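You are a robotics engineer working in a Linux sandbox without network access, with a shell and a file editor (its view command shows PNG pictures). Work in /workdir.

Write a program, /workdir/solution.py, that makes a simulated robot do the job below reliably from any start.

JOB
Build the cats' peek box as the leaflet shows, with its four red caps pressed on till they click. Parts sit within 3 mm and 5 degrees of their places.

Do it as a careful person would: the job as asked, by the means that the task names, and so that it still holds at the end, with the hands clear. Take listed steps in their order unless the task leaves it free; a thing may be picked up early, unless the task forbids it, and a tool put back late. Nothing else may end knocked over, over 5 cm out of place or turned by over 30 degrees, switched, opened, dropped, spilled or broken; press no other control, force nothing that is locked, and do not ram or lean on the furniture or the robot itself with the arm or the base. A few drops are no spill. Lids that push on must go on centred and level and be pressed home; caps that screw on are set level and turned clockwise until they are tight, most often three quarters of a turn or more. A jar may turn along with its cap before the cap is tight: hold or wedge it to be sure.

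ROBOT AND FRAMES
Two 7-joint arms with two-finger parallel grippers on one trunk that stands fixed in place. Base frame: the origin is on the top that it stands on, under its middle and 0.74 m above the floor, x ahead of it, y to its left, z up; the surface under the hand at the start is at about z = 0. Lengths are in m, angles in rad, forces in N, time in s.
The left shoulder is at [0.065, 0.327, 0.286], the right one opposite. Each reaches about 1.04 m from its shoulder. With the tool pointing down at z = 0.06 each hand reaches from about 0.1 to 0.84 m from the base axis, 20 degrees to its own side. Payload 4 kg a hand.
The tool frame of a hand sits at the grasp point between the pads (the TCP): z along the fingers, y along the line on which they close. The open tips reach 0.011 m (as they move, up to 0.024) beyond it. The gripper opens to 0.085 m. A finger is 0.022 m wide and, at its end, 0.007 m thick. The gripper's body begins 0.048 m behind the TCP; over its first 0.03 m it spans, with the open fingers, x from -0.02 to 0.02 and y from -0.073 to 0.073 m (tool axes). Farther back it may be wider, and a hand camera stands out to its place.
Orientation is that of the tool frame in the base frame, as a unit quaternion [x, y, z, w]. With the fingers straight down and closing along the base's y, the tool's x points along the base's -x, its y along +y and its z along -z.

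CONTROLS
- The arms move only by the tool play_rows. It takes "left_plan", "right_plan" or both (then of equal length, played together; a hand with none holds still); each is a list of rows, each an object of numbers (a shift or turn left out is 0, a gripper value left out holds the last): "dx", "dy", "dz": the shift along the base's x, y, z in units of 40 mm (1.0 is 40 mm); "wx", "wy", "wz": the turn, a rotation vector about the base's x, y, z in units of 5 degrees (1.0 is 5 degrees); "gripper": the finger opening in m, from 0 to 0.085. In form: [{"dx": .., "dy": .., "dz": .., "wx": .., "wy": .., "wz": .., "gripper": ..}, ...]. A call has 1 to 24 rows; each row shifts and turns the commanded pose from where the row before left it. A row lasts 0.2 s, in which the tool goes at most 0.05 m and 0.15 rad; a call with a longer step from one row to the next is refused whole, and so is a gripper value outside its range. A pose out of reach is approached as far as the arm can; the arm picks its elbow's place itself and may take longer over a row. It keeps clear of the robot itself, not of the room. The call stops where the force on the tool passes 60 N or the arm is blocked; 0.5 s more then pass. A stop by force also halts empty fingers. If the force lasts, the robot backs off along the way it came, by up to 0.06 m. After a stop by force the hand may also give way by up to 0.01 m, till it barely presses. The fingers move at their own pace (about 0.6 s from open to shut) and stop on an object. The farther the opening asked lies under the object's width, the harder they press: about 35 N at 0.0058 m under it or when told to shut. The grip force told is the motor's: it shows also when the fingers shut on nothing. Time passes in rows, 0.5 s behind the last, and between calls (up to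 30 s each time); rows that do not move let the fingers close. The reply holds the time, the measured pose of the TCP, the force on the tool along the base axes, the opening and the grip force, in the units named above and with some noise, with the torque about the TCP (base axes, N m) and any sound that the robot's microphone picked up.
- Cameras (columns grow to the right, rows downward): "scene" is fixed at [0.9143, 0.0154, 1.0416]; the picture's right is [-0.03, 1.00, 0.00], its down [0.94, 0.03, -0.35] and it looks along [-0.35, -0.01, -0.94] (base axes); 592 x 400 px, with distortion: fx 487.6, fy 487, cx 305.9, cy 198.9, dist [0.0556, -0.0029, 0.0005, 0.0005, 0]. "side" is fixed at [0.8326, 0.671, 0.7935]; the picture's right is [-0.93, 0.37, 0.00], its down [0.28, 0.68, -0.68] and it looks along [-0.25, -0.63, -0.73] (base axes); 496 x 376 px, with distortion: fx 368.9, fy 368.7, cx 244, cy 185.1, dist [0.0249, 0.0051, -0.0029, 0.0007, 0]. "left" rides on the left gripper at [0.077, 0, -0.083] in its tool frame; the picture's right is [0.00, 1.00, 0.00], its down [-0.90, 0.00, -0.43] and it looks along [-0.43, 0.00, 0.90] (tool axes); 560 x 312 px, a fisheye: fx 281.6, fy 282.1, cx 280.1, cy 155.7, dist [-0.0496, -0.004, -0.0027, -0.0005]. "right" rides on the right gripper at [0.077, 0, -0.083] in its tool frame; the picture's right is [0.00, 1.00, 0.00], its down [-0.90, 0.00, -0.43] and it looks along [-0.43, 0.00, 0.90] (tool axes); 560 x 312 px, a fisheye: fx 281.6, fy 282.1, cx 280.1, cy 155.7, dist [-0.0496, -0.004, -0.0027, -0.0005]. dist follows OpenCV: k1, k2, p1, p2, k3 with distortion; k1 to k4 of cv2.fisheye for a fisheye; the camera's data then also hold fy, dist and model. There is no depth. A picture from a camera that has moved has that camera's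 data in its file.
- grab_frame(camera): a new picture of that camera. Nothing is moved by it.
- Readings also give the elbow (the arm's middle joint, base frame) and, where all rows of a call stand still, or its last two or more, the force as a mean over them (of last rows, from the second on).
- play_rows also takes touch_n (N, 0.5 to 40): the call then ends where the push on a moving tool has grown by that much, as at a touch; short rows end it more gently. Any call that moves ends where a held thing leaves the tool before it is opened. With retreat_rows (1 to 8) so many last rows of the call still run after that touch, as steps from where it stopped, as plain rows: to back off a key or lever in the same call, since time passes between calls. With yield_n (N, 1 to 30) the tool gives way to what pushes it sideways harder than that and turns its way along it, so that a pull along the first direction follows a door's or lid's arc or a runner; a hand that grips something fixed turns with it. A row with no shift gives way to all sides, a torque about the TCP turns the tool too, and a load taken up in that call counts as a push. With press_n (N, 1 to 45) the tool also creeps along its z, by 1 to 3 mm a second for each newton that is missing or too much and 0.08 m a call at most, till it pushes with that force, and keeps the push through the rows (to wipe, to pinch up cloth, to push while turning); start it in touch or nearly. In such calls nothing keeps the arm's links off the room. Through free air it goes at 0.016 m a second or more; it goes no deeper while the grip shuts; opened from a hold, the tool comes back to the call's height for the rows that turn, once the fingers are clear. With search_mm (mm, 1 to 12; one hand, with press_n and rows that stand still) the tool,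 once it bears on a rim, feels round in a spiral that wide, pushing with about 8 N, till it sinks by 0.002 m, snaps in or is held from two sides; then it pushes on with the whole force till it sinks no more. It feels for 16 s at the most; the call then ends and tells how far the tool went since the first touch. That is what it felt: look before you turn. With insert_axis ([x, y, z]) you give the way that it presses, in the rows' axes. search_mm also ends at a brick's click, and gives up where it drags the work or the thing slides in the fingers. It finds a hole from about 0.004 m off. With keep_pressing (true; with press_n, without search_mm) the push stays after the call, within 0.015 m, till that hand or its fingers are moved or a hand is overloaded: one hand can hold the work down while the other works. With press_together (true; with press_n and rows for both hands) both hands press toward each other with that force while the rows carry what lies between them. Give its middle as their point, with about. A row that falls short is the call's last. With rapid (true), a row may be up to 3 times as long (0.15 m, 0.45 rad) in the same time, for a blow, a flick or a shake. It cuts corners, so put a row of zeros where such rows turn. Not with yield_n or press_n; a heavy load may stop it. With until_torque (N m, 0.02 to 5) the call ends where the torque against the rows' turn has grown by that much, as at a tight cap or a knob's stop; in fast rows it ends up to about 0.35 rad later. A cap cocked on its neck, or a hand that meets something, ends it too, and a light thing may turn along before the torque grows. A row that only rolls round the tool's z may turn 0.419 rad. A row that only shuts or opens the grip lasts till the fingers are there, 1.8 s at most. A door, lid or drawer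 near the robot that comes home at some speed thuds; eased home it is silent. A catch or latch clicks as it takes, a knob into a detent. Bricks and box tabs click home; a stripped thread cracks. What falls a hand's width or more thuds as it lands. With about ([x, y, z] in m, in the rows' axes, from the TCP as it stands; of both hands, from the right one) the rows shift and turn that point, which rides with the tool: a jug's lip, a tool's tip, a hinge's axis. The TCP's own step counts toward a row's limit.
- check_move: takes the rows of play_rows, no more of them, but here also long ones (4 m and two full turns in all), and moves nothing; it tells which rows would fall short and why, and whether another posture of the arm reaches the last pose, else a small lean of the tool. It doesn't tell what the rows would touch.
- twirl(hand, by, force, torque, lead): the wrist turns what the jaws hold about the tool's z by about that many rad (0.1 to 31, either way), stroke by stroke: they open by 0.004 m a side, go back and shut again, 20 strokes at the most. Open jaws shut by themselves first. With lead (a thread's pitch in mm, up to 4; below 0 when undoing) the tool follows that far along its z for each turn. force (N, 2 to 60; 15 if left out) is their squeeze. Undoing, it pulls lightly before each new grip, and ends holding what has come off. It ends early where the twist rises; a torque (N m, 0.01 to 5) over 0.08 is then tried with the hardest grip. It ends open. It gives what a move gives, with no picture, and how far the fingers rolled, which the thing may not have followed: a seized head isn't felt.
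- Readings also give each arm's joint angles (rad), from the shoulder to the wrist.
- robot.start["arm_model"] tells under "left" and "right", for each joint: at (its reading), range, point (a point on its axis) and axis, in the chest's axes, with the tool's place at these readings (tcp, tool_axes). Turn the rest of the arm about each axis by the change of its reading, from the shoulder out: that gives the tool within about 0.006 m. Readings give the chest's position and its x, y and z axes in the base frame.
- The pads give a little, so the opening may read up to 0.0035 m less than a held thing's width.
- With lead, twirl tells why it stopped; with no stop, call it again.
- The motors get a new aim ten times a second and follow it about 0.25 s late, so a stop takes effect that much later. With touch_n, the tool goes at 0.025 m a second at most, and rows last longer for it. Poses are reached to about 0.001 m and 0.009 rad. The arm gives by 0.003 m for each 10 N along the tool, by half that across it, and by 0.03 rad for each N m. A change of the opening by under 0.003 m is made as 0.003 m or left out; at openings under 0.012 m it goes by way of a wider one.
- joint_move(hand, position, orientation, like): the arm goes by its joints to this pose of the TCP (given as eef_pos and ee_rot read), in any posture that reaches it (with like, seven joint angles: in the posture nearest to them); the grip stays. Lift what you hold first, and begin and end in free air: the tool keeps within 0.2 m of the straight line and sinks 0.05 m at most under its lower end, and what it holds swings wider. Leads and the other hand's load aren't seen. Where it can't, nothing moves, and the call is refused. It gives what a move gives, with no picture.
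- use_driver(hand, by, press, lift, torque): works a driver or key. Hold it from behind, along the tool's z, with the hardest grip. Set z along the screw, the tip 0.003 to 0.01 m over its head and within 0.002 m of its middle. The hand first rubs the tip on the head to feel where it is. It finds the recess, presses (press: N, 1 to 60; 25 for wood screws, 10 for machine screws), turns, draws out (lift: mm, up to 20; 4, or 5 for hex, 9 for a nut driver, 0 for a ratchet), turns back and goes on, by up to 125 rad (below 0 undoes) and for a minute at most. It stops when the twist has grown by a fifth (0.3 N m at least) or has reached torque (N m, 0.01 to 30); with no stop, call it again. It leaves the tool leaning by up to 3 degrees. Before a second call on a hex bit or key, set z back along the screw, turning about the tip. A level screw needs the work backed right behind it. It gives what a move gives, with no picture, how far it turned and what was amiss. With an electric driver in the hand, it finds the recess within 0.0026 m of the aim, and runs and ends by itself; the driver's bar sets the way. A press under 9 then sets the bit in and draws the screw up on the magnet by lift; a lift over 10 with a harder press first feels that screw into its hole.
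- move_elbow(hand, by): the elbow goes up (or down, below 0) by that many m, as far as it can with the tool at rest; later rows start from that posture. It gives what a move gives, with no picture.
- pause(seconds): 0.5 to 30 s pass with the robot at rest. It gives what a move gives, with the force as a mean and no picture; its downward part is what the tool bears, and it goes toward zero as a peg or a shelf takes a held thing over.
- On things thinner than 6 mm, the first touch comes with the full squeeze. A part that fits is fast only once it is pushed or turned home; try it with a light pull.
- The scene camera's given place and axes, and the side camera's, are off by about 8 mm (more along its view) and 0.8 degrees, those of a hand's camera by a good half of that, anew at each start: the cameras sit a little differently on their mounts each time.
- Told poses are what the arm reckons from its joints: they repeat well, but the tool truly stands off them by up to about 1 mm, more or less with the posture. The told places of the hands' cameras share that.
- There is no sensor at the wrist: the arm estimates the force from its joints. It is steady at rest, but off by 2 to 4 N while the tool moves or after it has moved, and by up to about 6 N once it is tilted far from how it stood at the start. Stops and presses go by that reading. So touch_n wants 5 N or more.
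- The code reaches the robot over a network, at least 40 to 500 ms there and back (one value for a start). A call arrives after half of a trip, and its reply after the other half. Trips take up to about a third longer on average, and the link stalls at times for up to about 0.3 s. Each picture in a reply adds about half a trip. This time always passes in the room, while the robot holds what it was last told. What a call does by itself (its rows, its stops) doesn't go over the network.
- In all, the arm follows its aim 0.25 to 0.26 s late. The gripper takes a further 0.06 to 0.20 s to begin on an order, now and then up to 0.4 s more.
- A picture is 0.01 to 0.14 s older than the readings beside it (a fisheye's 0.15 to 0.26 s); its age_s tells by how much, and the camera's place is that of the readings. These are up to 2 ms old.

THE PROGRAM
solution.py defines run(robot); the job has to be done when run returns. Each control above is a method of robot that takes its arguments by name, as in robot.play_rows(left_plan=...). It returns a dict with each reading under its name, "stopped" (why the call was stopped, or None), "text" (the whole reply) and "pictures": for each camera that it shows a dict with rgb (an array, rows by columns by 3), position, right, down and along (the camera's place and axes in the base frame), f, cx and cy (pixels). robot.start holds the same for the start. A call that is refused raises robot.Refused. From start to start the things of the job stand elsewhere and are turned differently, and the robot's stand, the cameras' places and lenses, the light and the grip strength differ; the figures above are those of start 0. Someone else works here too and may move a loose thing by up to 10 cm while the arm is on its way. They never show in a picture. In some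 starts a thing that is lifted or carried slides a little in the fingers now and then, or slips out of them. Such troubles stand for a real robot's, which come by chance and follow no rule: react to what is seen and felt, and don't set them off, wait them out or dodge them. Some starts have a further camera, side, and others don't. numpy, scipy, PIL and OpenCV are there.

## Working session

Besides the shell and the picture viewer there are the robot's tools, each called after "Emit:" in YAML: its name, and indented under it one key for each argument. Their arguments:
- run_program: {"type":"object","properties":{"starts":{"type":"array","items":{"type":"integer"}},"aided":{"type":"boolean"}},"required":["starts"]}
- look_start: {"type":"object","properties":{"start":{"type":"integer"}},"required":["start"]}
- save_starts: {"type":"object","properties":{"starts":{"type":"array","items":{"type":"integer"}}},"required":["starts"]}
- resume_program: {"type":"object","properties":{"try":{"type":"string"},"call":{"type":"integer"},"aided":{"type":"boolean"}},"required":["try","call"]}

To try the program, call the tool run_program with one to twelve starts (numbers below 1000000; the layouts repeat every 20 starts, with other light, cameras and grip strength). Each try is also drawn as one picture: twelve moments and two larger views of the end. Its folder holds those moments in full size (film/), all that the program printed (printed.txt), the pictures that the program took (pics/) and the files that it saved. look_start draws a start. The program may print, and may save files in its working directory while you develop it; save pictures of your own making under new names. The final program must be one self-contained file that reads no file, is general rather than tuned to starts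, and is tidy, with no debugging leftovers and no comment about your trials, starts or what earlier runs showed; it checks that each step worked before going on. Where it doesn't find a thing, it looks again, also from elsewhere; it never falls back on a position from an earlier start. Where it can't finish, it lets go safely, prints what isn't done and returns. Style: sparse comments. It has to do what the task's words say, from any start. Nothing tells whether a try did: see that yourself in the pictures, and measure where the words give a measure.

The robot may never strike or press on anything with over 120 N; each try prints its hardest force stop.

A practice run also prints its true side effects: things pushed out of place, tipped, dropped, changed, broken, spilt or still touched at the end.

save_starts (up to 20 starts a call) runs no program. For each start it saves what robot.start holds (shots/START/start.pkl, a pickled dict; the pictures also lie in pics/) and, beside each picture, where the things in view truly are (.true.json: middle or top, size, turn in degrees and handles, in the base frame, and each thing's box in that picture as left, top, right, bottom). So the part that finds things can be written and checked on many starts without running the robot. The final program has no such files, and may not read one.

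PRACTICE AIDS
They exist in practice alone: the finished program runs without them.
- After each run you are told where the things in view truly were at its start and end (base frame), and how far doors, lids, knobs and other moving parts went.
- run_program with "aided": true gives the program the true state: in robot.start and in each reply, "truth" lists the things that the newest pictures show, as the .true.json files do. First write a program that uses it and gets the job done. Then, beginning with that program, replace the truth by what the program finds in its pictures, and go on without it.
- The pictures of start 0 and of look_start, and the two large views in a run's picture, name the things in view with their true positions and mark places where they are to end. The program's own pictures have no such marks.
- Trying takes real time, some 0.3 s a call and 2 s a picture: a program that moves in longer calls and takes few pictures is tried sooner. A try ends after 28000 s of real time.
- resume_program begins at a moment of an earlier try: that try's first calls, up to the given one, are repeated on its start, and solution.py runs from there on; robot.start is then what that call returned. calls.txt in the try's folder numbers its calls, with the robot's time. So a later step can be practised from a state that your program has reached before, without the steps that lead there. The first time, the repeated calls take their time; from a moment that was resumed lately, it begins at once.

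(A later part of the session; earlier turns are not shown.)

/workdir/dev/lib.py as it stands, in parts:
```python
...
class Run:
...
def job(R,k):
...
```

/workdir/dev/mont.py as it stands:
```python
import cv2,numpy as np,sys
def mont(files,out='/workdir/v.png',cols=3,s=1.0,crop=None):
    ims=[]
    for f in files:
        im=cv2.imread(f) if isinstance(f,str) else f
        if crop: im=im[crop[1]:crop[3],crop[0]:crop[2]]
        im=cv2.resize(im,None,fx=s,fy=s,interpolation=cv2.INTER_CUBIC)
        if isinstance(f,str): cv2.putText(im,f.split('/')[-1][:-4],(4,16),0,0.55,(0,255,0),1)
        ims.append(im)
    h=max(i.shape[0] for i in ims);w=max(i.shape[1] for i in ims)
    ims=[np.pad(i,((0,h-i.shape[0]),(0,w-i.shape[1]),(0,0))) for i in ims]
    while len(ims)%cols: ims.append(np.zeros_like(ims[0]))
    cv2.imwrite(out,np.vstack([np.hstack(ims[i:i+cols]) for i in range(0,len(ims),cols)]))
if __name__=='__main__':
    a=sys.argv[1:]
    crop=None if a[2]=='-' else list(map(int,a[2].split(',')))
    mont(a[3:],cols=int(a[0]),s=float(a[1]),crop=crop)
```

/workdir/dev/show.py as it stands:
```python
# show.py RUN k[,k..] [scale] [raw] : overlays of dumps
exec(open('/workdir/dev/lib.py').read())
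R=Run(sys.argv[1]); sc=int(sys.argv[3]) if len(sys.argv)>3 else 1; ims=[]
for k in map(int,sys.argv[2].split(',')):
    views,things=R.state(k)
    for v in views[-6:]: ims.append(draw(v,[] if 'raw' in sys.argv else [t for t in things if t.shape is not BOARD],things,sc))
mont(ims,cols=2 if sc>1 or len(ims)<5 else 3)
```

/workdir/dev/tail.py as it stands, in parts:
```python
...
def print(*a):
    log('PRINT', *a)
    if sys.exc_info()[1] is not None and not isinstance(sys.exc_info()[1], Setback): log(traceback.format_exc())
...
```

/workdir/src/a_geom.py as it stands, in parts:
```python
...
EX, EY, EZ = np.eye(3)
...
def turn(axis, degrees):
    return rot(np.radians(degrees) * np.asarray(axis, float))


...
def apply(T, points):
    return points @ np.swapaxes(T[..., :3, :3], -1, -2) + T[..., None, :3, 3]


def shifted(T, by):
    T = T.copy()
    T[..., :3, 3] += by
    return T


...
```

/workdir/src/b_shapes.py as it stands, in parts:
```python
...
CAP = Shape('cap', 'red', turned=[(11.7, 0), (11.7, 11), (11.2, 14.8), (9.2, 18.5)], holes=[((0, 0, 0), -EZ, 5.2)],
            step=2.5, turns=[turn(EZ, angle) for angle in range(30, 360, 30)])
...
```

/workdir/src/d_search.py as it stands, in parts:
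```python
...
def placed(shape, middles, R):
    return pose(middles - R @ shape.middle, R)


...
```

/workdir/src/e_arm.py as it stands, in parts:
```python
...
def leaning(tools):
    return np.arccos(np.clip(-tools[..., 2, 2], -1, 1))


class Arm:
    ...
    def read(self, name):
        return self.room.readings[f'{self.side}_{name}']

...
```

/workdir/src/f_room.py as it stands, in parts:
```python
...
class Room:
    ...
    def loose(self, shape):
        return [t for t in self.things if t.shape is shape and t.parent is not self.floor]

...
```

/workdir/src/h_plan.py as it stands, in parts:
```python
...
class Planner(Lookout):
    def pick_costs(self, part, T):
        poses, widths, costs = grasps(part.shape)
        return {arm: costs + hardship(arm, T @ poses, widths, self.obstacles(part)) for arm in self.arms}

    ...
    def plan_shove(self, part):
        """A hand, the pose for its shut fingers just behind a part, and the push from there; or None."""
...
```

```bash
cd /workdir && awk -F'[][ ]' '$2>=745' runs/031_start318/log.txt | cut -c1-220 | head -70
```

```text
[746 1559]    press at [-147.5  636.8  165.8] [0.6, -0.3, -2.0] None
[748 1564]    press at [ 0.1  1.  44.8] [1.1, -0.5, -0.3] None
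[749 1566]     play_rows stopped in row 7 (right hand): touch
[749 1566]    press at [-0.5  0.  21.3] [0.2, 0.5, 1.2] stopped in row 7 (right hand): the force on the tool changed
[750 1569]     play_rows heard: snap
[750 1569]    press at [ 2.1  0.9 20. ] [-4.7, -2.9, 24.6] None
[751 1572]    press at [ 0.2 -0.1 54.6] [0.0, -0.6, 0.2] None
[752 1573]    press at [ 0.1 -0.2 54.4] [-0.1, -0.7, 0.2] None
[752 1573] == add cap #165
[752 1573] PLAN cap NO SEAT inf [ 413 -158   21] z[0.66 0.75 0.  ] yaw139 true[ 1.3  0.7 -0.2] yaw140.0 tilt90 #166
[752 1573] SHOVE ('left', '[ 443 -169   35] z[ 0.  0. -1.] yaw80', array([-64.01,  11.29,   0.  ])) cpu 5.1
[762 1607] PRINT Setback: lost a cap
[762 1607] == review  #167
[776 1636] register 0.78 [ 0.5  0.1 -0.   0. ]
[776 1636] sits cap True [ 0.2 -0.   0.4  0.1 -0.1 -0. ] misfit 0.4 [  0.73 139.09] lead 40 true[ 0.4 -0.2  0.6] yaw-86.0 tilt0 #168
[776 1636] sits cap True [0.  0.3 0.4 0.  0.2 0. ] misfit 0.5 [ 0.8  88.14] lead 32 true[0.7 0.  0.6] yaw-121.0 tilt0 #169
[776 1636] sits cap True [ 0.4  0.   0.3 -0.1  0.2  0. ] misfit 0.6 [  0.75 104.77] lead 30 true[ 0.7 -0.2  0.8] yaw-93.0 tilt0 #170
[776 1636] sits lid True [-0.1 -0.1 -0.  -0.   0.  -0. ] misfit 0.2 [   0.83 1176.42] lead 601 true[-0.4 -0.1 -0.2] yaw90.0 tilt0 #171
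[776 1636] == hunt cap #172
[789 1665] cand cap [((0.75), [408, -137, 22]), ((0.75), [408, -137, 22])] #173
[789 1665] inspect cap True +0 0.75 28 [ 399 -137   22] z[ 1. -0.  0.] yaw90 true[ 0.1 -0.6 -0.1] yaw97.0 tilt88 #174
[789 1665] == add cap #175
[801 1692] inspect cap True +3 0.72 22 [ 399 -137   22] z[ 1.   -0.01  0.  ] yaw89 true[-0.1 -0.4 -0. ] yaw97.0 tilt88 #176
[801 1692] PLAN cap NO SEAT inf [ 399 -137   22] z[ 1.   -0.01  0.  ] yaw89 true[-0.1 -0.4 -0. ] yaw97.0 tilt88 #177
[801 1692] SHOVE None cpu 10.1
[801 1692] PRINT Setback: there is no way to get at the cap
[801 1692] == review  #178
[815 1732] register 0.78 [ 0.1 -0.   0.2  0. ]
[815 1732] sits cap True [ 0.2 -0.   0.1 -0.   0.2  0. ] misfit 0.2 [ 0.7  96.32] lead 28 true[ 0.4 -0.2  0.4] yaw-86.0 tilt0 #179
[815 1732] sits cap True [ 0.2  0.1 -0.1 -0.1 -0.1 -0. ] misfit 0.3 [  0.75 143.23] lead 35 true[ 0.6 -0.   0.4] yaw-121.0 tilt0 #180
[815 1732] sits cap True [ 0.6  0.1  0.3 -0.4 -0.3 -0. ] misfit 0.7 [ 0.77 93.35] lead 32 true[ 0.6 -0.2  0.5] yaw-93.0 tilt0 #181
[815 1732] sits lid True [-0.1 -0.1  0.  -0.   0.  -0. ] misfit 0.2 [   0.8  1213.17] lead 589 true[-0.5 -0.1 -0.4] yaw90.0 tilt0 #182
[825 1759] inspect cap True +2 0.71 15 [ 398 -138   21] z[1.   0.03 0.  ] yaw92 true[ 1.  -0.6  0.7] yaw97.0 tilt88 #183
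[825 1759] == add cap #184
[825 1759] PLAN cap NO SEAT inf [ 398 -138   21] z[1.   0.03 0.  ] yaw92 true[ 1.  -0.6  0.7] yaw97.0 tilt88 #185
[825 1759] SHOVE None cpu 9.9
[825 1759] PRINT Setback: there is no way to get at the cap
[825 1759] == review  #186
[839 1798] register 0.75 [-0.2  0.1 -0.2 -0. ]
[839 1798] sits cap True [ 0.3 -0.1  0.1  0.  -0.7 -0. ] misfit 0.3 [  0.69 105.4 ] lead 26 true[ 0.5 -0.4  0.6] yaw-86.0 tilt0 #187
[839 1798] sits cap True [ 0.3  0.2  0.1  0.1 -0.   0. ] misfit 0.3 [  0.78 113.07] lead 37 true[ 0.8 -0.1  0.6] yaw-121.0 tilt0 #188
[839 1798] sits cap True [ 0.4  0.   0.3 -0.3  0.2 -0. ] misfit 0.5 [  0.72 107.79] lead 29 true[ 0.8 -0.4  0.7] yaw-93.0 tilt0 #189
[839 1798] sits lid True [-0.1 -0.   0.   0.   0.  -0. ] misfit 0.2 [   0.78 1186.47] lead 552 true[-0.4 -0.2 -0.1] yaw90.0 tilt0 #190
[845 1811] inspect cap True +2 0.74 15 [ 398 -137   21] z[ 1. -0.  0.] yaw90 true[ 0.5 -0.6  0.7] yaw97.0 tilt88 #191
[845 1811] == add cap #192
[845 1811] PLAN cap NO SEAT inf [ 398 -137   21] z[ 1. -0.  0.] yaw90 true[ 0.5 -0.6  0.7] yaw97.0 tilt88 #193
[845 1811] SHOVE None cpu 10.0
[845 1811] PRINT Setback: there is no way to get at the cap
[845 1811] == review  #194
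[862 1862] register 0.76 [-0.1  0.  -0.1  0. ]
[862 1862] sits cap True [0.1 0.  0.  0.  0.5 0. ] misfit 0.2 [ 0.78 86.43] lead 31 true[ 0.7 -0.4  0.8] yaw-86.0 tilt0 #195
[862 1862] sits cap True [ 0.2  0.  -0.1 -0.1  0.  -0. ] misfit 0.2 [  0.75 144.61] lead 41 true[ 0.9 -0.2  0.7] yaw-121.0 tilt0 #196
[862 1862] sits cap True [ 0.4 -0.   0.4 -0.2  0.3 -0. ] misfit 0.7 [  0.78 116.95] lead 43 true[ 0.9 -0.4  0.9] yaw-93.0 tilt0 #197
[862 1862] sits lid True [-0.2 -0.1  0.   0.   0.1 -0.1] misfit 0.4 [   0.77 1243.75] lead 561 true[-0.2 -0.3  0. ] yaw90.0 tilt0 #198
[869 1879] inspect cap True +2 0.74 16 [ 398 -137   22] z[ 1.   -0.01  0.  ] yaw89 true[ 0.4 -0.6  0.2] yaw97.0 tilt88 #199
[869 1879] == add cap #200
[869 1879] PLAN cap NO SEAT inf [ 398 -137   22] z[ 1.   -0.01  0.  ] yaw89 true[ 0.4 -0.6  0.2] yaw97.0 tilt88 #201
[869 1879] SHOVE None cpu 9.9
[869 1879] PRINT Setback: there is no way to get at the cap
[869 1879] == review  #202
[883 1918] register 0.77 [ 0.  -0.   0.1 -0.1]
[883 1918] sits cap True [ 0.2 -0.1  0.1 -0.  -0.7 -0. ] misfit 0.3 [  0.69 104.1 ] lead 28 true[ 0.5 -0.4  0.7] yaw-86.0 tilt0 #203
[883 1918] sits cap True [ 0.2  0.2 -0.  -0.2  0.  -0. ] misfit 0.3 [  0.77 113.43] lead 36 true[ 0.9 -0.1  0.7] yaw-121.0 tilt0 #204
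[883 1918] sits cap True [ 0.4  0.   0.2 -0.3  0.3 -0. ] misfit 0.6 [  0.74 107.  ] lead 32 true[ 0.9 -0.4  0.8] yaw-93.0 tilt0 #205
[883 1918] sits lid True [-0.1 -0.   0.   0.   0.  -0. ] misfit 0.2 [   0.79 1184.58] lead 561 true[-0.3 -0.3 -0.1] yaw90.0 tilt0 #206
[889 1931] inspect cap True +2 0.75 16 [ 398 -137   21] z[1.   0.01 0.  ] yaw91 true[ 0.6 -0.7  0.6] yaw97.0 tilt88 #207
[889 1931] == add cap #208
[889 1931] PLAN cap NO SEAT inf [ 398 -137   21] z[1.   0.01 0.  ] yaw91 true[ 0.6 -0.7  0.6] yaw97.0 tilt88 #209
[889 1931] SHOVE None cpu 9.4
[889 1931] PRINT Setback: there is no way to get at the cap
```

```bash
cd /workdir && awk -F'[][ ]' '$2>=640 && $2<=675' runs/031_start328/log.txt | cut -c1-220; echo; grep -h "heard" runs/0{27,28,31}_*/log.txt | sed 's/^\[[0-9 ]*\]//' | sed 's/[0-9.]* s/N s/g' | sed 's/row [0-9]*//' | sort | uniq -c | sort -rn | head -30
```

```text
[640 1196]    press at [-0.1  0.6 56. ] [0.5, 0.7, -1.4] None
[640 1196] == add cap #143
[640 1196] PLAN cap 0.77 [648 170  10] z[0. 0. 1.] yaw127 seat [-97. -67.  80.] left [ 0  0 31] z[ 0.  0. -1.] yaw-150 lean 0 0 cpu 1.1 #144
[645 1207] take left err [-0.39 -0.26 -0.08 -0.25 -0.07 -0.01] true[ 0.5 -0.3  0.4] yaw90.0 tilt0
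[646 1209]    width 0.0229 29.5 [0.3, 2.1, 1.1]
[653 1220] gauge [0.67 0.62 0.77] inhand [-0.2  0.2  0.4  0.1 -0.1  0. ] floor [-0.5  0.2  0.1 -0.1] obs [-0.3 -0.3 -0.3] err [-0.4 -0.2 26.4  0.2  0.4  0.2] #145
[654 1223]       lower 18.0 [0. 0.] [-0.  -0.1 18.7 -0.3 -0.1 -0.3] [0.4, 1.1, 0.2]
[656 1223] gauge [0.71 0.61 0.78] inhand [-0.2  0.2  0.5  0.2  0.1  0. ] floor [-0.1  0.1  0.2 -0. ] obs [-0.4  0.  -0.3] err [-0.  -0.1 18.4 -0.5 -0.3 -0.3] #146
[657 1226]       lower 15.0 [0. 0.] [ 0.2  0.1 14.9  0.2  0.1  0.1] [0.5, 0.6, 1.4]
[658 1228]       lower 11.5 [0. 0.] [ 0.2 -0.1 11.2 -0.3 -0.   0.1] [0.0, 1.4, -0.3]
[659 1230]       lower 2.0 [0. 0.] [-0.2  0.   1.9  0.2  0.1  0.1] [1.2, 0.4, 0.7]
[661 1230] gauge [0.67 0.65 0.78] inhand [-0.3  0.1  0.7  0.5  0.3  0. ] floor [-0.   0.2 -0.3  0. ] obs [-0.5 -0.3 -0. ] err [-0.2 -0.   2.   0.  -0.1  0.1] #147
[661 1230] THREAD cap 9 tries 1
[665 1234] register 0.79 [-0.3  0.  -0.1  0. ]
[665 1234] sits cap True [ 0.4  0.1  0.8 -0.2 -0.  -0. ] misfit 0.9 [ 0.75 71.55] lead 17 true[ 1.3 -0.3  2.7] yaw23.0 tilt0 #148
[667 1238]    press at [ 0.7  0.2 45.3] [0.8, 1.2, 0.4] None
[668 1241]     play_rows heard: snap stopped in row 8 (left hand): touch
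[668 1241]    press at [-0.5 -0.1 21.1] [-0.3, 0.7, 1.1] stopped in row 8 (left hand): the force on the tool changed 
[669 1243]    press at [-0.6 -0.1 71.1] [0.6, 0.2, -2.8] None
[670 1244]    press at [-0.7 -0.1 70.9] [0.3, 0.0, -2.9] None
[670 1244] == add cap #149
[670 1244] PLAN cap 0.77 [647 111  10] z[ 0. -0.  1.] yaw-140 seat [-97.  67.  80.] left [ 0  0 31] z[ 0.  0. -1.] yaw120 lean 0 0 cpu 0.7 #150

    113      play_rows heard:N snap
      1      play_rows heard:N snapN stopped in  (left hand): touch
      1      play_rows heard: thud
```

```bash
cd /workdir && python3 dev/show.py 031_start318 176 2 && sed -n 95,150p src/b_shapes.py && cat src/a_geom.py
```

```text
    return np.linalg.norm(apply(T, shape.marks) - ways, axis=-1).max(1).min()


def spaced(start, end, step):
    count = max(1, round((end - start) / step))
    return start + (np.arange(count) + 0.5) / count * (end - start)


def mirrored(x, y):
    return [(sx * x, sy * y) for sx, sy in ((1, 1), (-1, 1), (-1, -1), (1, -1))]


def square(x, y, half, z0, z1):
    return x - half, x + half, y - half, y + half, z0, z1


def panel(name, colour, length, height, peek_at, peek_radius, notch=None):
    return Shape(name, colour, [(-length / 2, length / 2, -2.5, 2.5, 0, height)],
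                 cuts=[(-2.9, 2.9, -2.5, 2.5, *notch)] if notch else (),
                 holes=[((x, y, height / 2), unit((0, y, 0)), peek_radius) for x, y in mirrored(peek_at, 2.5)],
                 turns=[turn(axis, 180) for axis in ([EZ] if notch else [EZ, EX, EY])])


CORNERS = mirrored(97, 67)
FLOOR = Shape('floor', 'pale', [(-115, 115, -85, 85, 0, 16)],
              cuts=[square(x, y, 6.25, 4, 16) for x, y in CORNERS]
              + [(-94.2, 94.2, -2.75, 2.75, 12, 16), (-2.75, 2.75, -64.2, 64.2, 12, 16)],
              corner=7, step=4, turns=[turn(EZ, 180)])
LID = Shape('lid', 'pale', [(-115, 115, -85, 85, 0, 6)], turned=[(10.8, 6), (10.8, 28.5), (9.8, 30)],
            holes=[((x, y, z), up, r) for places, r in ((CORNERS, 5.3), (mirrored(48, 35), 22.8))
                   for x, y in places for z, up in ((6, EZ), (0, -EZ))],
            corner=7, step=4, turns=[turn(EZ, 180)])
# The sight passes through the lid's peek holes, between these bars.
LID.screen = Boxes.spans(*[(x0, x1, -85, 85, 0, 6) for x0, x1 in ((-115, -65), (-31, 31), (65, 115))],
                         *[(-115, 115, y0, y1, 0, 6) for y0, y1 in ((-85, -51), (-19, 19), (51, 85))],
                         square(0, 0, 7, 6, 30))
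POST = Shape('post', 'brown', [square(0, 0, 12.7, 11.5, 69.5), square(0, 0, 5.9, 0, 11.5)],
             cuts=[(6, 12.7, -2.7, 2.7, 11.5, 69.5), (-2.7, 2.7, 6, 12.7, 11.5, 69.5)],
             turned=[(4.8, 69.5), (4.8, 82), (3.6, 84.5)], step=2.5)
CAP = Shape('cap', 'red', turned=[(11.7, 0), (11.7, 11), (11.2, 14.8), (9.2, 18.5)], holes=[((0, 0, 0), -EZ, 5.2)],
            step=2.5, turns=[turn(EZ, angle) for angle in range(30, 360, 30)])
LONG_DIVIDER = panel('long divider', 'white', 188, 61, 48, 18, (30.5, 61))
SHORT_DIVIDER = panel('short divider', 'orange', 128, 61, 34, 17, (0, 30.5))
LONG_WALL = panel('long wall', 'green', 181, 57, 45, 18)
SHORT_WALL = panel('short wall', 'yellow', 121, 57, 28, 15)
PANELS = (LONG_WALL, SHORT_WALL, SHORT_DIVIDER, LONG_DIVIDER)

MAT_TOP, CAP_HEIGHT = 10 * MM, 20 * MM
HOLDERS = [(x, 279) for x in range(-125, 126, 50)]
RACK = [(105, -282 + 66 * k) for k in (-1.5, -0.5, 0.5, 1.5)]
BOARD = Shape('mat', 'blue', [(-166, 166, -421, 421, 0, 10), (87, 123, -407, -157, 10, 22)]
              + [(-140, 10, y - 5, y + 5, 10, 18) for y in (-349, -211)]
              + [(x + sx * 0.26, x + sx, y + sy - 5.7, y + sy + 5.7, 10, 25)
                 for x, y in HOLDERS for sx, sy in mirrored(11, 53)],
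              cuts=[square(x, y, 6.2, 11, 22) for x, y in RACK], corner=12, step=6)
PATCH = Shape('table', 'blue', [(-50, 50, -50, 50, 10, 50)], step=50)
"""Builds the cats' peek box: dividers, posts, walls, lid and caps, in the leaflet's order."""
import contextlib
import functools
import itertools
import math
import re

import cv2
import numpy as np
from scipy import ndimage, optimize
from scipy.spatial.transform import Rotation

MM = 0.001
EX, EY, EZ = np.eye(3)
DOWN = np.diag([-1.0, 1.0, -1.0])


# ---------------------------------------------------------------- geometry

def unit(v):
    v = np.asarray(v, float)
    return v / (np.linalg.norm(v, axis=-1, keepdims=True) + 1e-12)


def rot(vec):
    return Rotation.from_rotvec(vec).as_matrix()


def rotvec(R):
    return Rotation.from_matrix(R).as_rotvec()


def turn(axis, degrees):
    return rot(np.radians(degrees) * np.asarray(axis, float))


def pose(p=(0, 0, 0), R=np.eye(3)):
    T = np.zeros((*np.broadcast_shapes(np.shape(p)[:-1], R.shape[:-2]), 4, 4))
    T[..., :3, 3], T[..., :3, :3], T[..., 3, 3] = p, R, 1
    return T


def flat(x, y, z, yaw=0.0):
    return pose((x, y, z), turn(EZ, yaw))


def inv(T):
    out = np.zeros_like(T)
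    out[..., :3, :3] = np.swapaxes(T[..., :3, :3], -1, -2)
    out[..., :3, 3] = -np.einsum('...ji,...j->...i', T[..., :3, :3], T[..., :3, 3])
    out[..., 3, 3] = 1
    return out


def apply(T, points):
    return points @ np.swapaxes(T[..., :3, :3], -1, -2) + T[..., None, :3, 3]


def shifted(T, by):
    T = T.copy()
    T[..., :3, 3] += by
    return T


def nudged(T, twist):
    """Shifts T and turns it about its own origin, both in base axes."""
    return pose(T[:3, 3] + twist[:3], rot(twist[3:]) @ T[:3, :3])


def offset(T, ref):
    return np.r_[T[:3, 3] - ref[:3, 3], rotvec(T[:3, :3] @ ref[:3, :3].T)]


def apart(T, ref):
    d = offset(T, ref)
    return np.linalg.norm(d[:3]), math.degrees(np.linalg.norm(d[3:]))


def swing(a, b):
    """The least rotation that takes direction a to direction b."""
    axis = np.cross(a, b)
    if np.linalg.norm(axis) < 1e-9:
        axis = np.cross(a, [0.3, 0.5, 0.8]) * 1e-9
    return rot(axis / np.linalg.norm(axis) * math.atan2(np.linalg.norm(axis), np.dot(a, b)))


def lean_and_yaw(R):
    lean = swing(-EZ, R[:, 2])
    level = lean.T @ R @ DOWN
    return rotvec(lean), math.atan2(level[1, 0], level[0, 0])


def tool_pose(p, yaw=0.0, lean=(0, 0, 0)):
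    return pose(p, rot(lean) @ turn(EZ, yaw) @ DOWN)


class Boxes:
    """A set of oriented boxes: poses (..., n, 4, 4) and half sizes (n, 3)."""

    def __init__(self, poses, half):
        self.poses, self.half = np.asarray(poses, float), np.asarray(half, float)

    @staticmethod
    def spans(*spans):
        lo, hi = np.array(spans, float)[:, 0::2] * MM, np.array(spans, float)[:, 1::2] * MM
        return Boxes([pose(c) for c in (lo + hi) / 2], abs(hi - lo) / 2)

    @staticmethod
    def join(sets):
        sets = list(sets)
        return Boxes(np.concatenate([s.poses for s in sets], -3), np.concatenate([s.half for s in sets]))

    def at(self, T):
        return Boxes(T[..., None, :, :] @ self.poses, self.half)

    def pick(self, which):
        return Boxes(self.poses[..., which, :, :], self.half[which])

    def corners(self):
        signs = np.array(list(itertools.product((-1, 1), repeat=3)))
        return apply(self.poses, signs * self.half[:, None])

    def grown(self, by):
        return Boxes(self.poses, self.half + by)

    def dotted(self, step):
        """Points all over the boxes."""
        grids = [itertools.product(*(np.linspace(-h, h, math.ceil(2 * h / step) + 1) for h in half))
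                 for half in self.half]
        return np.concatenate([apply(T, np.array(list(grid))) for T, grid in zip(self.poses, grids)])

    def distance(self, points):
        """Signed distance of each point to the nearest box."""
        best = np.full(points.shape[:-1], np.inf)
        for T, half in zip(self.poses, self.half):
            d = abs((points - T[:3, 3]) @ T[:3, :3]) - half
            best = np.minimum(best, np.linalg.norm(np.maximum(d, 0), axis=-1) + np.minimum(d.max(-1), 0))
        return best

    def hides(self, eye, points, slack):
        """Whether a box lies on the sight line to each point, more than slack before it."""
        rays = points - eye
        length = np.linalg.norm(rays, axis=-1)
        R = self.poses[:, :3, :3]
        start = np.einsum('nji,nj->ni', R, eye - self.poses[:, :3, 3])[:, None]
        way = (rays / length[:, None]) @ R + 1e-12
        a, b = (-self.half[:, None] - start) / way, (self.half[:, None] - start) / way
        near, far = np.minimum(a, b).max(-1), np.maximum(a, b).min(-1)
        return ((near < far) & (near > 0) & (near < length - slack)).any(0)

    def gap(self, other, limit=0.03):
        """Least separation from the boxes of other (below 0: overlap), for each leading index."""
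        poses = self.poses.reshape(-1, len(self.half), 4, 4)
        best = np.full(len(poses), limit)
        local = np.einsum('bji,kabj->kabi', other.poses[:, :3, :3],
                          poses[:, :, None, :3, 3] - other.poses[:, :3, 3])
        rough = np.linalg.norm(np.maximum(abs(local) - other.half, 0), axis=-1)
        k, a, b = np.nonzero(rough - np.linalg.norm(self.half, axis=1)[:, None] < limit)
        t, ha, hb = local[k, a, b], self.half[a], other.half[b]
        R = np.swapaxes(other.poses[b, :3, :3], 1, 2) @ poses[k, a, :3, :3]
        A = abs(R)
        gap = np.maximum((abs(t) - hb - np.einsum('nij,nj->ni', A, ha)).max(1),
                         (abs(np.einsum('nij,ni->nj', R, t)) - ha - np.einsum('nij,ni->nj', A, hb)).max(1))
        for i, j in itertools.product(range(3), repeat=2):
            i1, i2, j1, j2 = (i + 1) % 3, (i + 2) % 3, (j + 1) % 3, (j + 2) % 3
            size = np.hypot(R[:, i1, j], R[:, i2, j])
            d = (abs(t[:, i2] * R[:, i1, j] - t[:, i1] * R[:, i2, j]) - hb[:, i1] * A[:, i2, j]
                 - hb[:, i2] * A[:, i1, j] - ha[:, j1] * A[:, i, j2] - ha[:, j2] * A[:, i, j1])
            gap = np.where(size > 0.05, np.maximum(gap, d / (size + 1e-9)), gap)
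        np.minimum.at(best, k, gap)
        return best.reshape(self.poses.shape[:-3])


class Relief:
    """The height of a set of boxes over the table, spread sideways by a margin."""

    CELL, CORNER, CELLS = 0.003, np.array([-0.2, -1.2]), np.array([450, 800])

    def __init__(self, boxes, margin=0.0):
        self.heights = np.zeros(self.CELLS, np.float32)
        for T, half, corners in zip(boxes.poses, boxes.half + (self.CELL / 4), boxes.corners()):
            (i0, j0), (i1, j1) = self.index(corners.min(0) - self.CELL), self.index(corners.max(0) + self.CELL)
            grid = np.stack(np.meshgrid(np.arange(i0, i1 + 1), np.arange(j0, j1 + 1), indexing='ij'), -1)
            start = (grid * self.CELL + self.CORNER - T[:2, 3]) @ T[:2, :3]
            a, b = ((side * half - start) / (T[2, :3] + 1e-9) for side in (-1, 1))
            bottom, top = np.minimum(a, b).max(-1), np.maximum(a, b).min(-1)
            patch = self.heights[i0:i1 + 1, j0:j1 + 1]
            np.maximum(patch, np.where(bottom < top, top + T[2, 3] - self.CELL / 4, 0), out=patch)
        size = 2 * round(margin / self.CELL) + 1
        self.heights = cv2.dilate(self.heights, cv2.getStructuringElement(cv2.MORPH_ELLIPSE, (size, size)))

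    def index(self, points):
        return np.clip(np.round((points[..., :2] - self.CORNER) / self.CELL).astype(int), 0, self.CELLS - 1)

    def at(self, points):
        index = self.index(points)
        return self.heights[index[..., 0], index[..., 1]]
```

View /workdir/v.png

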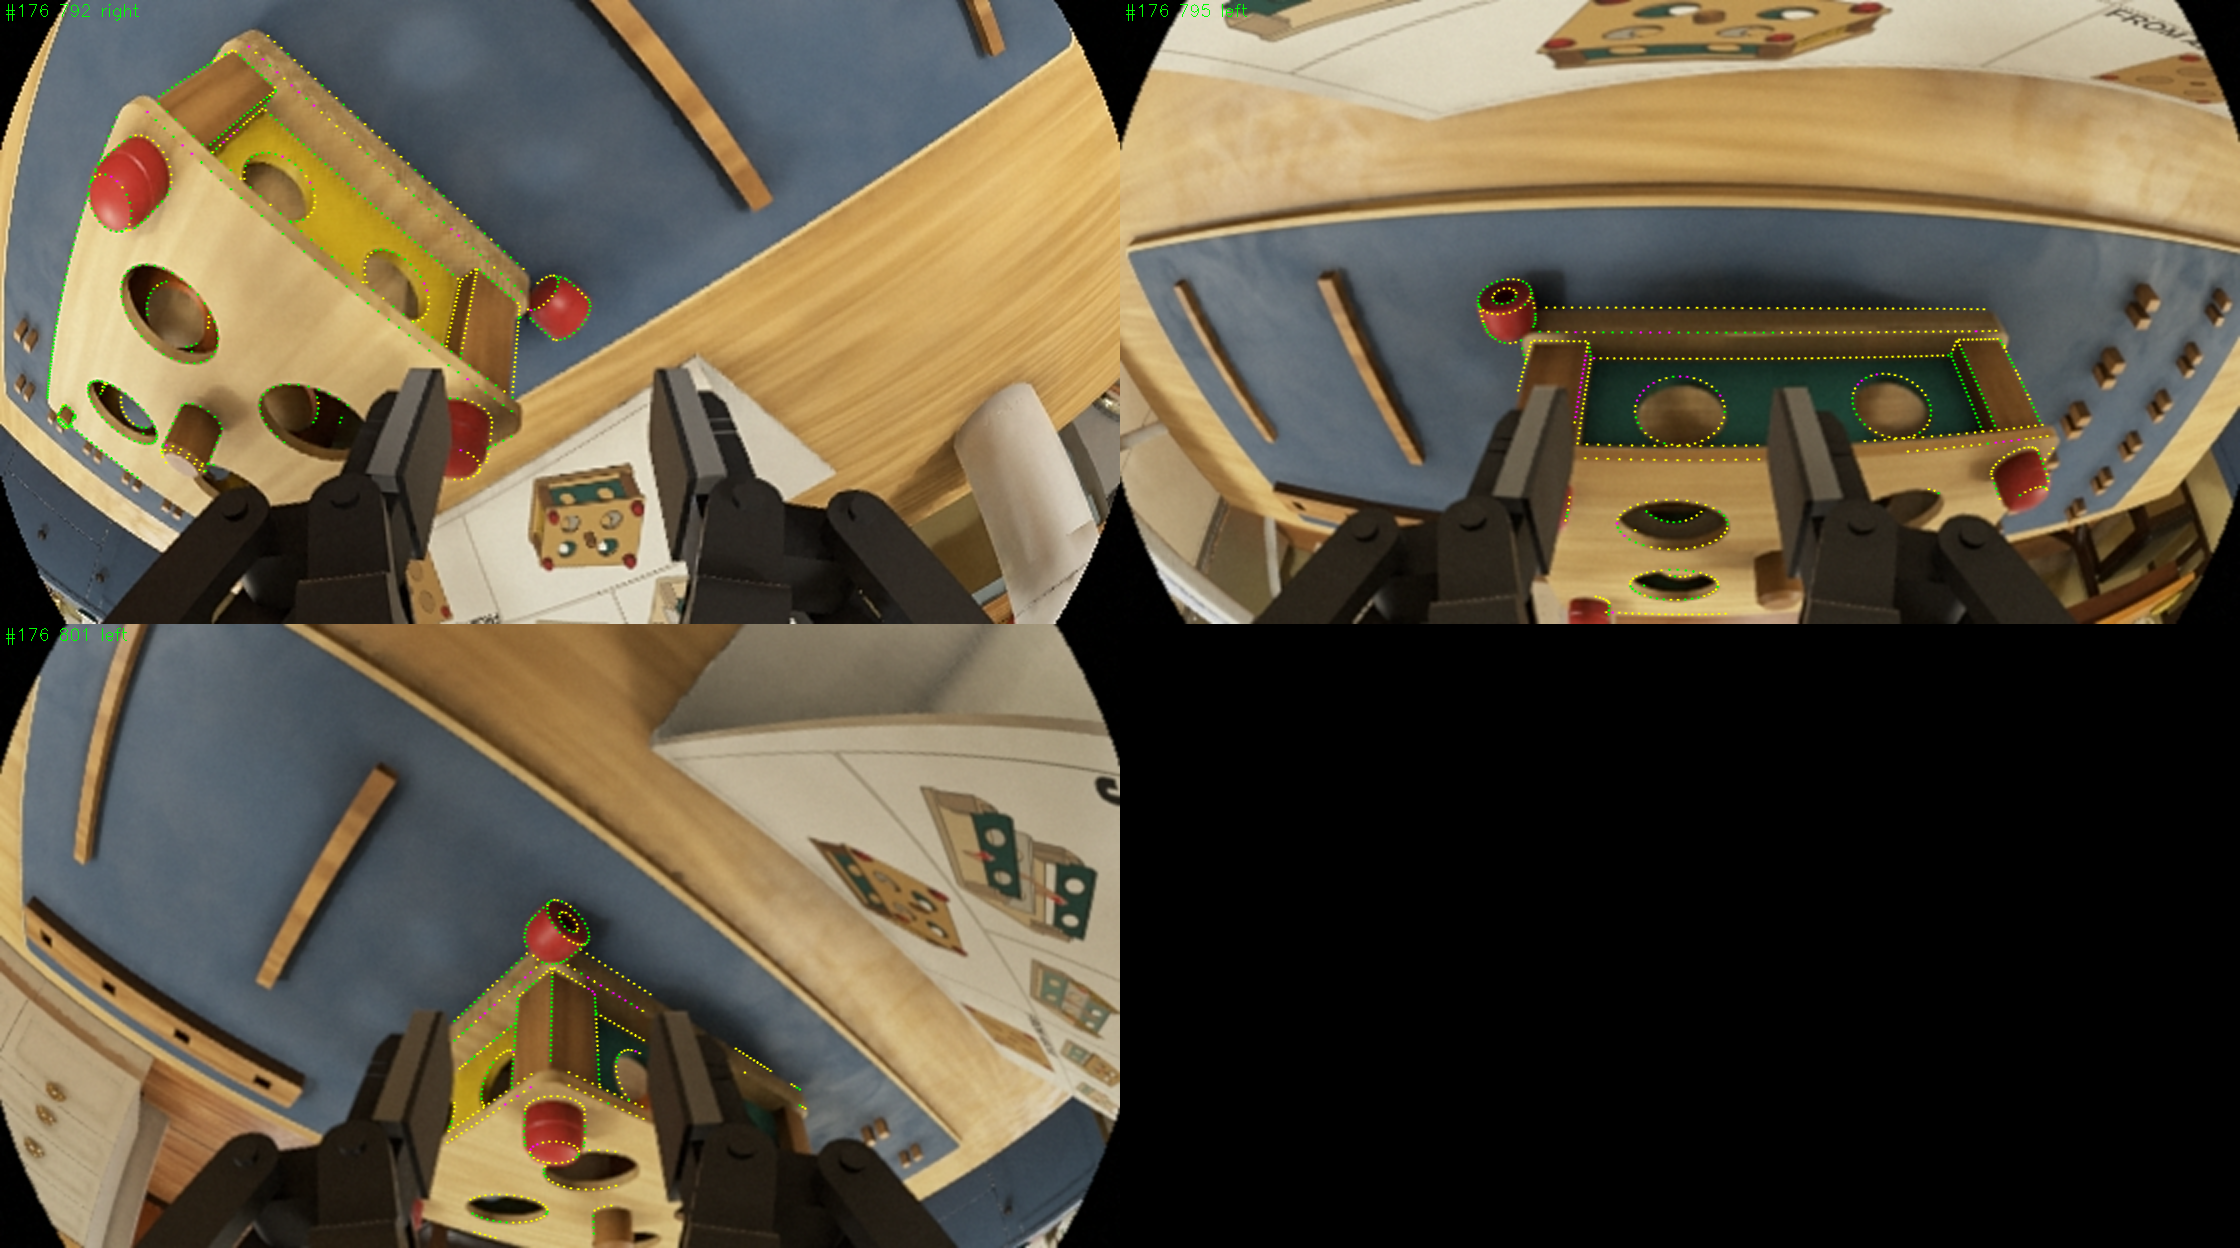

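```bash
cd /workdir && cat dev/mc.py; nproc; awk -F'[][ ]' '$2>=560 && $2<=745' runs/031_start318/log.txt | grep -E "PRINT|PLAN|cand|stopped in|inspect" | cut -c1-200
```

```text
# mc.py seed count : offline geometry test - lets a part settle somewhere between its place and its seat, and asks the planner for a way to get it back
exec(open('/workdir/dev/lib.py').read())
seed,count=int(sys.argv[1]),int(sys.argv[2]); rng=np.random.default_rng(seed)
RUNS=[os.path.basename(d) for d in sorted(glob.glob('/workdir/runs/02[25]_*'))]
def solid(J,part):
    return Boxes.join([J.limits.pick([0])]+[t.shape.core.at(t.at()) for t in J.standing(part)])
def body(shape):
    return Boxes.spans(square(0,0,10.5,0,19)) if shape is CAP else shape.core
def settle(J,part,T,steps=150):
    S=solid(J,part); sh=part.shape; B=body(sh)
    S=S.pick(np.linalg.norm(S.poses[:,:2,3]-T[:2,3],axis=1)<0.25+np.linalg.norm(S.half,axis=1))
    while B.at(T).gap(S)<0: T=shifted(T,0.002*EZ)
    for i in range(steps):
        j=rng.normal(size=(80,6))*rng.uniform(0.05,1,(80,1))**2*0.004
        C=placed(sh,middle(sh,T)+j[:,:3],rot(j[:,3:]/sh.radius*1.5)@T[:3,:3])
        gain=middle(sh,T)[2]-middle(sh,C)[:,2]-0.12*np.linalg.norm(j[:,[0,1,5]],axis=1)
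        gain[B.at(C).gap(S,0.005)<-0.0002]=-1
        if gain.max()>0: T=C[gain.argmax()]
    L=levelled(sh,T,max(1.2,0.12/sh.radius)); return T if L is None else L
def case():
    R=Run(rng.choice(RUNS)); ks=[k for k,d in R.D.items() if d['tag']=='add']; k=int(rng.choice(ks)); J,_=job(R,k)
    if any(a.held for a in J.arms) or not J.undone() or not J.loose(J.undone()[0]): return
    sh=J.undone()[0]; part=J.loose(sh)[rng.integers(len(J.loose(sh)))]; seat=J.floor.at()@J.open_seats(sh)[rng.integers(len(J.open_seats(sh)))]
    f=rng.uniform(); c=part.centre()*(1-f)+f*middle(sh,seat)+np.r_[rng.normal(size=2)*0.04,0]; c[0]=np.clip(c[0],0.37,0.71); c[2]=0.1
    Rr=Rotation.random(1,rng).as_matrix()[0] if sh in(CAP,POST) else rot(rng.normal(size=3)*(0.15 if sh is LID else 0.5))@(part.local if f<0.5 else seat)[:3,:3]
    T=placed(sh,c,Rr)
    S=solid(J,part)
    while body(sh).at(T).gap(S)>0.003: T=shifted(T,-0.002*EZ)
    part.local=settle(J,part,T,400); return R,k,J,part
def recover(J,part):
    sh=part.shape; trail=[]
    for i in range(12):
        p=J.plan([part],J.open_seats(sh))
        if p.seat is not None or p.holds and any('undo' in t for t in trail): trail.append(f'ok{p.cost:.0f}'); break
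        if p.holds:
            a,g=p.holds[0]; G=grasps(sh)[0][g]; put(J,a,shifted(part.local@G,0.018*EZ),grasps(sh)[1][g]); a.held=part; part.parent,part.local=a.side,inv(G)
            J.check=lambda *a: None; J.travel=lambda arm,T: put(J,arm,T); J.let_down=lambda *a: None; J.set_down(a)
            T=part.at(J.tools()); a.held=part.parent=None; S=solid(J,part)
            while body(sh).at(T).gap(S)>0.002: T=shifted(T,-0.001*EZ)
            part.local=settle(J,part,T,200); trail.append('regrasp'); continue
        way=[]
        def shove(part,*w): way.extend(w); raise KeyError
        J.shove=shove
        try:
            q=J.make_room(part); J.things.remove(q.part); trail.append('undo:'+q.part.shape.name[:7]); continue
        except Setback: trail.append('DEAD'); break
        except KeyError: arm,start,push=way
        S=solid(J,part); T=part.local; moved=0
        for s in range(int(np.linalg.norm(push)/0.002)-3):
            N=shifted(T,unit(push)*0.002)
            if body(sh).at(shifted(N,0.001*EZ)).gap(S)<-0.0005: break
            T=N; moved+=2
        part.local=settle(J,part,T,200); trail.append(f'shove{moved}')
    else: trail.append('STUCK')
    return trail
def cases():
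    if count: 
        for n in range(count):
            c=case()
            if c: yield (f'{seed}_{n}',*c)
    for f in sys.argv[3:]:
        r,k,i,T,_=pickle.load(open(f'/tmp/mc/{f}.pkl','rb')); R=Run(r); J,_=job(R,k); J.things[i].local=T; yield f,R,k,J,J.things[i]
for name,R,k,J,part in cases():
    sh=part.shape; first=part.local.copy(); index=J.things.index(part); t=time.time()
    L=next(x for n,(nm,q) in R.R.items() for x in q.get('truth') or [] if 'leaflet' in x['name']); J.limits=surroundings(J.board.local,flat(*L['centre'][:2],0,L['yaw']-90)@pose((0.0945,0,0))); trail=recover(J,part)
    print(name,os.path.basename(R.dir)[-3:],sh.name,np.round(middle(sh,first)*1000).astype(int),'box' if J.over_box(middle(sh,first)[None])[0] else '-','z',np.round(first[:3,2],1),*trail,np.round(part.centre()*1000).astype(int) if len(trail)>2 else '',f'{time.time()-t:.0f}s',flush=True)
    pickle.dump((os.path.basename(R.dir),k,index,first,trail),open(f'/tmp/mc/{name}.pkl','wb'))
2
[574 1177] inspect cap True +2 0.82 32 [648 -24  10] z[-0. -0.  1.] yaw90 true[ 0.2 -0.6  0.8] yaw-177.0 tilt0 #132
[574 1177] inspect cap True +0 0.82 22 [697 -19   9] z[0. 0. 1.] yaw92 true[ 0.2 -0.7  1.3] yaw-89.0 tilt0 #133
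[574 1177] inspect cap True +0 0.8 10 [648  71  10] z[ 0. -0.  1.] yaw92 true[ 0.1 -0.9  1.2] yaw90.0 tilt0 #134
[581 1193] inspect cap True +2 0.85 41 [ 591 -226   10] z[ 0. -0.  1.] yaw62 true[ 0.1 -0.7  1.1] yaw149.0 tilt0 #135
[581 1193] PLAN cap 0.79 [ 591 -226   10] z[ 0. -0.  1.] yaw62 seat [-97. -67.  80.] right [ 0  0 31] z[ 0.  0. -1.] yaw-60 lean 0 0 cpu 1.7 #136
[593 1220]     play_rows stopped in row 13 (right hand): the held thing left the tool
[593 1220] PRINT Setback: lost a cap
[622 1286] cand cap [((0.71), [419, -150, 21]), ((0.71), [419, -150, 21])] #140
[622 1286] cand cap [((0.69), [419, -150, 22]), ((0.69), [419, -150, 22]), ((0.69), [419, -150, 22])] #141
[622 1286] inspect cap True +0 0.7 19 [ 413 -157   22] z[0.67 0.74 0.  ] yaw138 true[ 0.8  0.4 -0.5] yaw139.0 tilt90 #142
[629 1312] inspect cap True +2 0.8 13 [648 -24   9] z[ 0. -0.  1.] yaw90 true[ 0.2 -0.9  1.6] yaw-177.0 tilt0 #144
[629 1312] inspect cap True +0 0.78 12 [697 -19   9] z[0. 0. 1.] yaw92 true[ 0.2 -1.   1.6] yaw-89.0 tilt0 #145
[632 1318] inspect cap True +1 0.83 20 [648  71   9] z[ 0. -0.  1.] yaw92 true[ 0.2 -0.7  1.5] yaw90.0 tilt0 #146
[638 1331] inspect cap True +2 0.77 21 [ 413 -158   21] z[0.66 0.75 0.  ] yaw139 true[ 1.3  0.7 -0.2] yaw139.0 tilt90 #147
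[638 1331] PLAN cap 0.86 [648  71   9] z[ 0. -0.  1.] yaw92 seat [ 97. -67.  80.] left [ 0  0 31] z[ 0.  0. -1.] yaw-90 lean 0 0 cpu 1.5 #148
[677 1415] PLAN cap 0.91 [648 -24   9] z[ 0. -0.  1.] yaw90 seat [-97. -67.  80.] right [ 0  0 31] z[ 0.  0. -1.] yaw-90 lean 0 0 cpu 1.0 #154
[710 1484]     play_rows stopped in row 7 (right hand): touch
[710 1484]    press at [ 0.9  0.4 21.7] [-0.4, -0.8, 0.6] stopped in row 7 (right hand): the force on the tool changed
[714 1494] PLAN cap 1.32 [697 -19   9] z[0. 0. 1.] yaw92 seat [97. 67. 80.] left [ 4  3 32] z[-0.22 -0.13 -0.97] yaw-150 lean 15 15 cpu 0.7 #160
```

```bash
cd /workdir && cp -r src src_v7 && cat > dev/mc2.py <<'EOF'
# mc2.py RUN seed count [shove] : caps lying round the lidded box; is there a pick, else a shove?
exec(open('/workdir/dev/lib.py').read())
R=Run(sys.argv[1]); rng=np.random.default_rng(int(sys.argv[2])); count=int(sys.argv[3])
k=[k for k,d in R.D.items() if d['tag']=='add'][-1]; J,_=job(R,k); part=J.loose(CAP)[0]
F=J.floor.local; print('floor',F[:3,3]); n=0; res=[]
while n<count:
    x,y=rng.uniform(-0.16,0.16),rng.uniform(-0.13,0.13)
    d=np.hypot(max(abs(x)-0.108,0),max(abs(y)-0.078,0))-0.007
    if not 0.0125<d<0.0125+rng.uniform()*0.025: continue
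    n+=1; kind=rng.choice(['side','side','side','up','down']); yaw=rng.uniform(0,360)
    Rr=turn(EZ,yaw)@turn(EY,{'side':90,'up':0,'down':180}[kind]); c=apply(F,np.array([[x,y,0.0117 if kind=='side' else 0.0095]]))[0]
    part.local=placed(CAP,c,Rr); t=time.time()
    best=min(v.min() for v in J.pick_costs(part,part.local).values()); out='pick %.1f'%best
    if best==np.inf:
        out='nopick'
        if len(sys.argv)>4:
            w=J.plan_shove(part); out='DEAD' if w is None else f'shove {np.round(w[2][:2]*1000)} lean {math.degrees(leaning(w[1])):.0f} then %.1f'%min(v.min() for v in J.pick_costs(part,shifted(part.local,w[2]*0.85)).values())
    res.append(out.split()[0])
    if best==np.inf: print(n,kind,np.round((c-F[:3,3])[:2]*1000),'d',round(d*1000),'yaw',round(yaw),out,f'{time.time()-t:.0f}s',flush=True)
print({r:res.count(r) for r in set(res)})
EOF
(timeout 500 python3 dev/mc2.py 031_start318 1 60 s > /tmp/a.txt 2>&1 &  timeout 500 python3 dev/mc2.py 031_start321 2 60 s > /tmp/b.txt 2>&1; wait); cat /tmp/a.txt /tmp/b.txt
```

```text
floor [ 0.5  -0.02  0.01]
5 side [-101.   43.] d 16 yaw 113 shove [ -0. -75.] lean 0 then inf 8s
8 up [119.  15.] d 34 yaw 287 shove [ 11. -64.] lean 0 then 0.6 6s
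10 side [-104.   68.] d 20 yaw 234 DEAD 10s
16 side [107.  71.] d 22 yaw 109 shove [ 0. 85.] lean 0 then 1.2 5s
20 side [-103.   97.] d 18 yaw 49 shove [25. -4.] lean 0 then inf 9s
22 side [102.  14.] d 17 yaw 95 shove [ 0. 55.] lean 0 then 3.2 7s
30 side [-108.   49.] d 23 yaw 133 shove [ 0. 85.] lean 0 then 0.7 7s
31 side [105. -20.] d 21 yaw 337 shove [ -0. -75.] lean 0 then 1.7 7s
39 side [108.  98.] d 22 yaw 314 shove [-29.  80.] lean 0 then 1.5 5s
40 up [112.  55.] d 27 yaw 139 shove [ 0. 85.] lean 0 then 0.6 8s
44 side [111.  51.] d 26 yaw 110 shove [ 0. 85.] lean 0 then 2.3 7s
46 down [-99. -90.] d 14 yaw 139 DEAD 10s
49 side [  31. -138.] d 23 yaw 134 shove [55.  0.] lean 0 then 1.6 8s
54 down [ -58. -129.] d 14 yaw 109 shove [ 84. -15.] lean 0 then 1.1 7s
55 side [100.  75.] d 15 yaw 159 shove [ -0. -45.] lean 0 then inf 8s
56 side [101.  11.] d 16 yaw 54 DEAD 10s
{'pick': 44, 'shove': 13, 'DEAD': 3}
floor [0.5  0.08 0.01]
3 side [-100.  -96.] d 15 yaw 232 DEAD 10s
6 down [  13. -128.] d 13 yaw 223 DEAD 10s
7 side [-114.    1.] d 29 yaw 222 shove [ -0. -25.] lean 0 then inf 7s
21 side [  99. -107.] d 13 yaw 137 DEAD 10s
23 side [-109.  100.] d 24 yaw 132 shove [ 0. 55.] lean 0 then 0.3 5s
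28 side [108.  53.] d 23 yaw 124 shove [-15.  84.] lean 0 then 2.5 7s
33 side [101. -92.] d 16 yaw 40 DEAD 10s
36 down [ 26. 129.] d 14 yaw 111 shove [-55.   0.] lean 0 then inf 8s
42 side [101.  37.] d 16 yaw 127 DEAD 10s
44 side [-98.  -2.] d 13 yaw 63 DEAD 11s
58 side [-101.  100.] d 16 yaw 210 shove [ -0. -25.] lean 0 then inf 9s
{'shove': 5, 'DEAD': 6, 'pick': 49}
```

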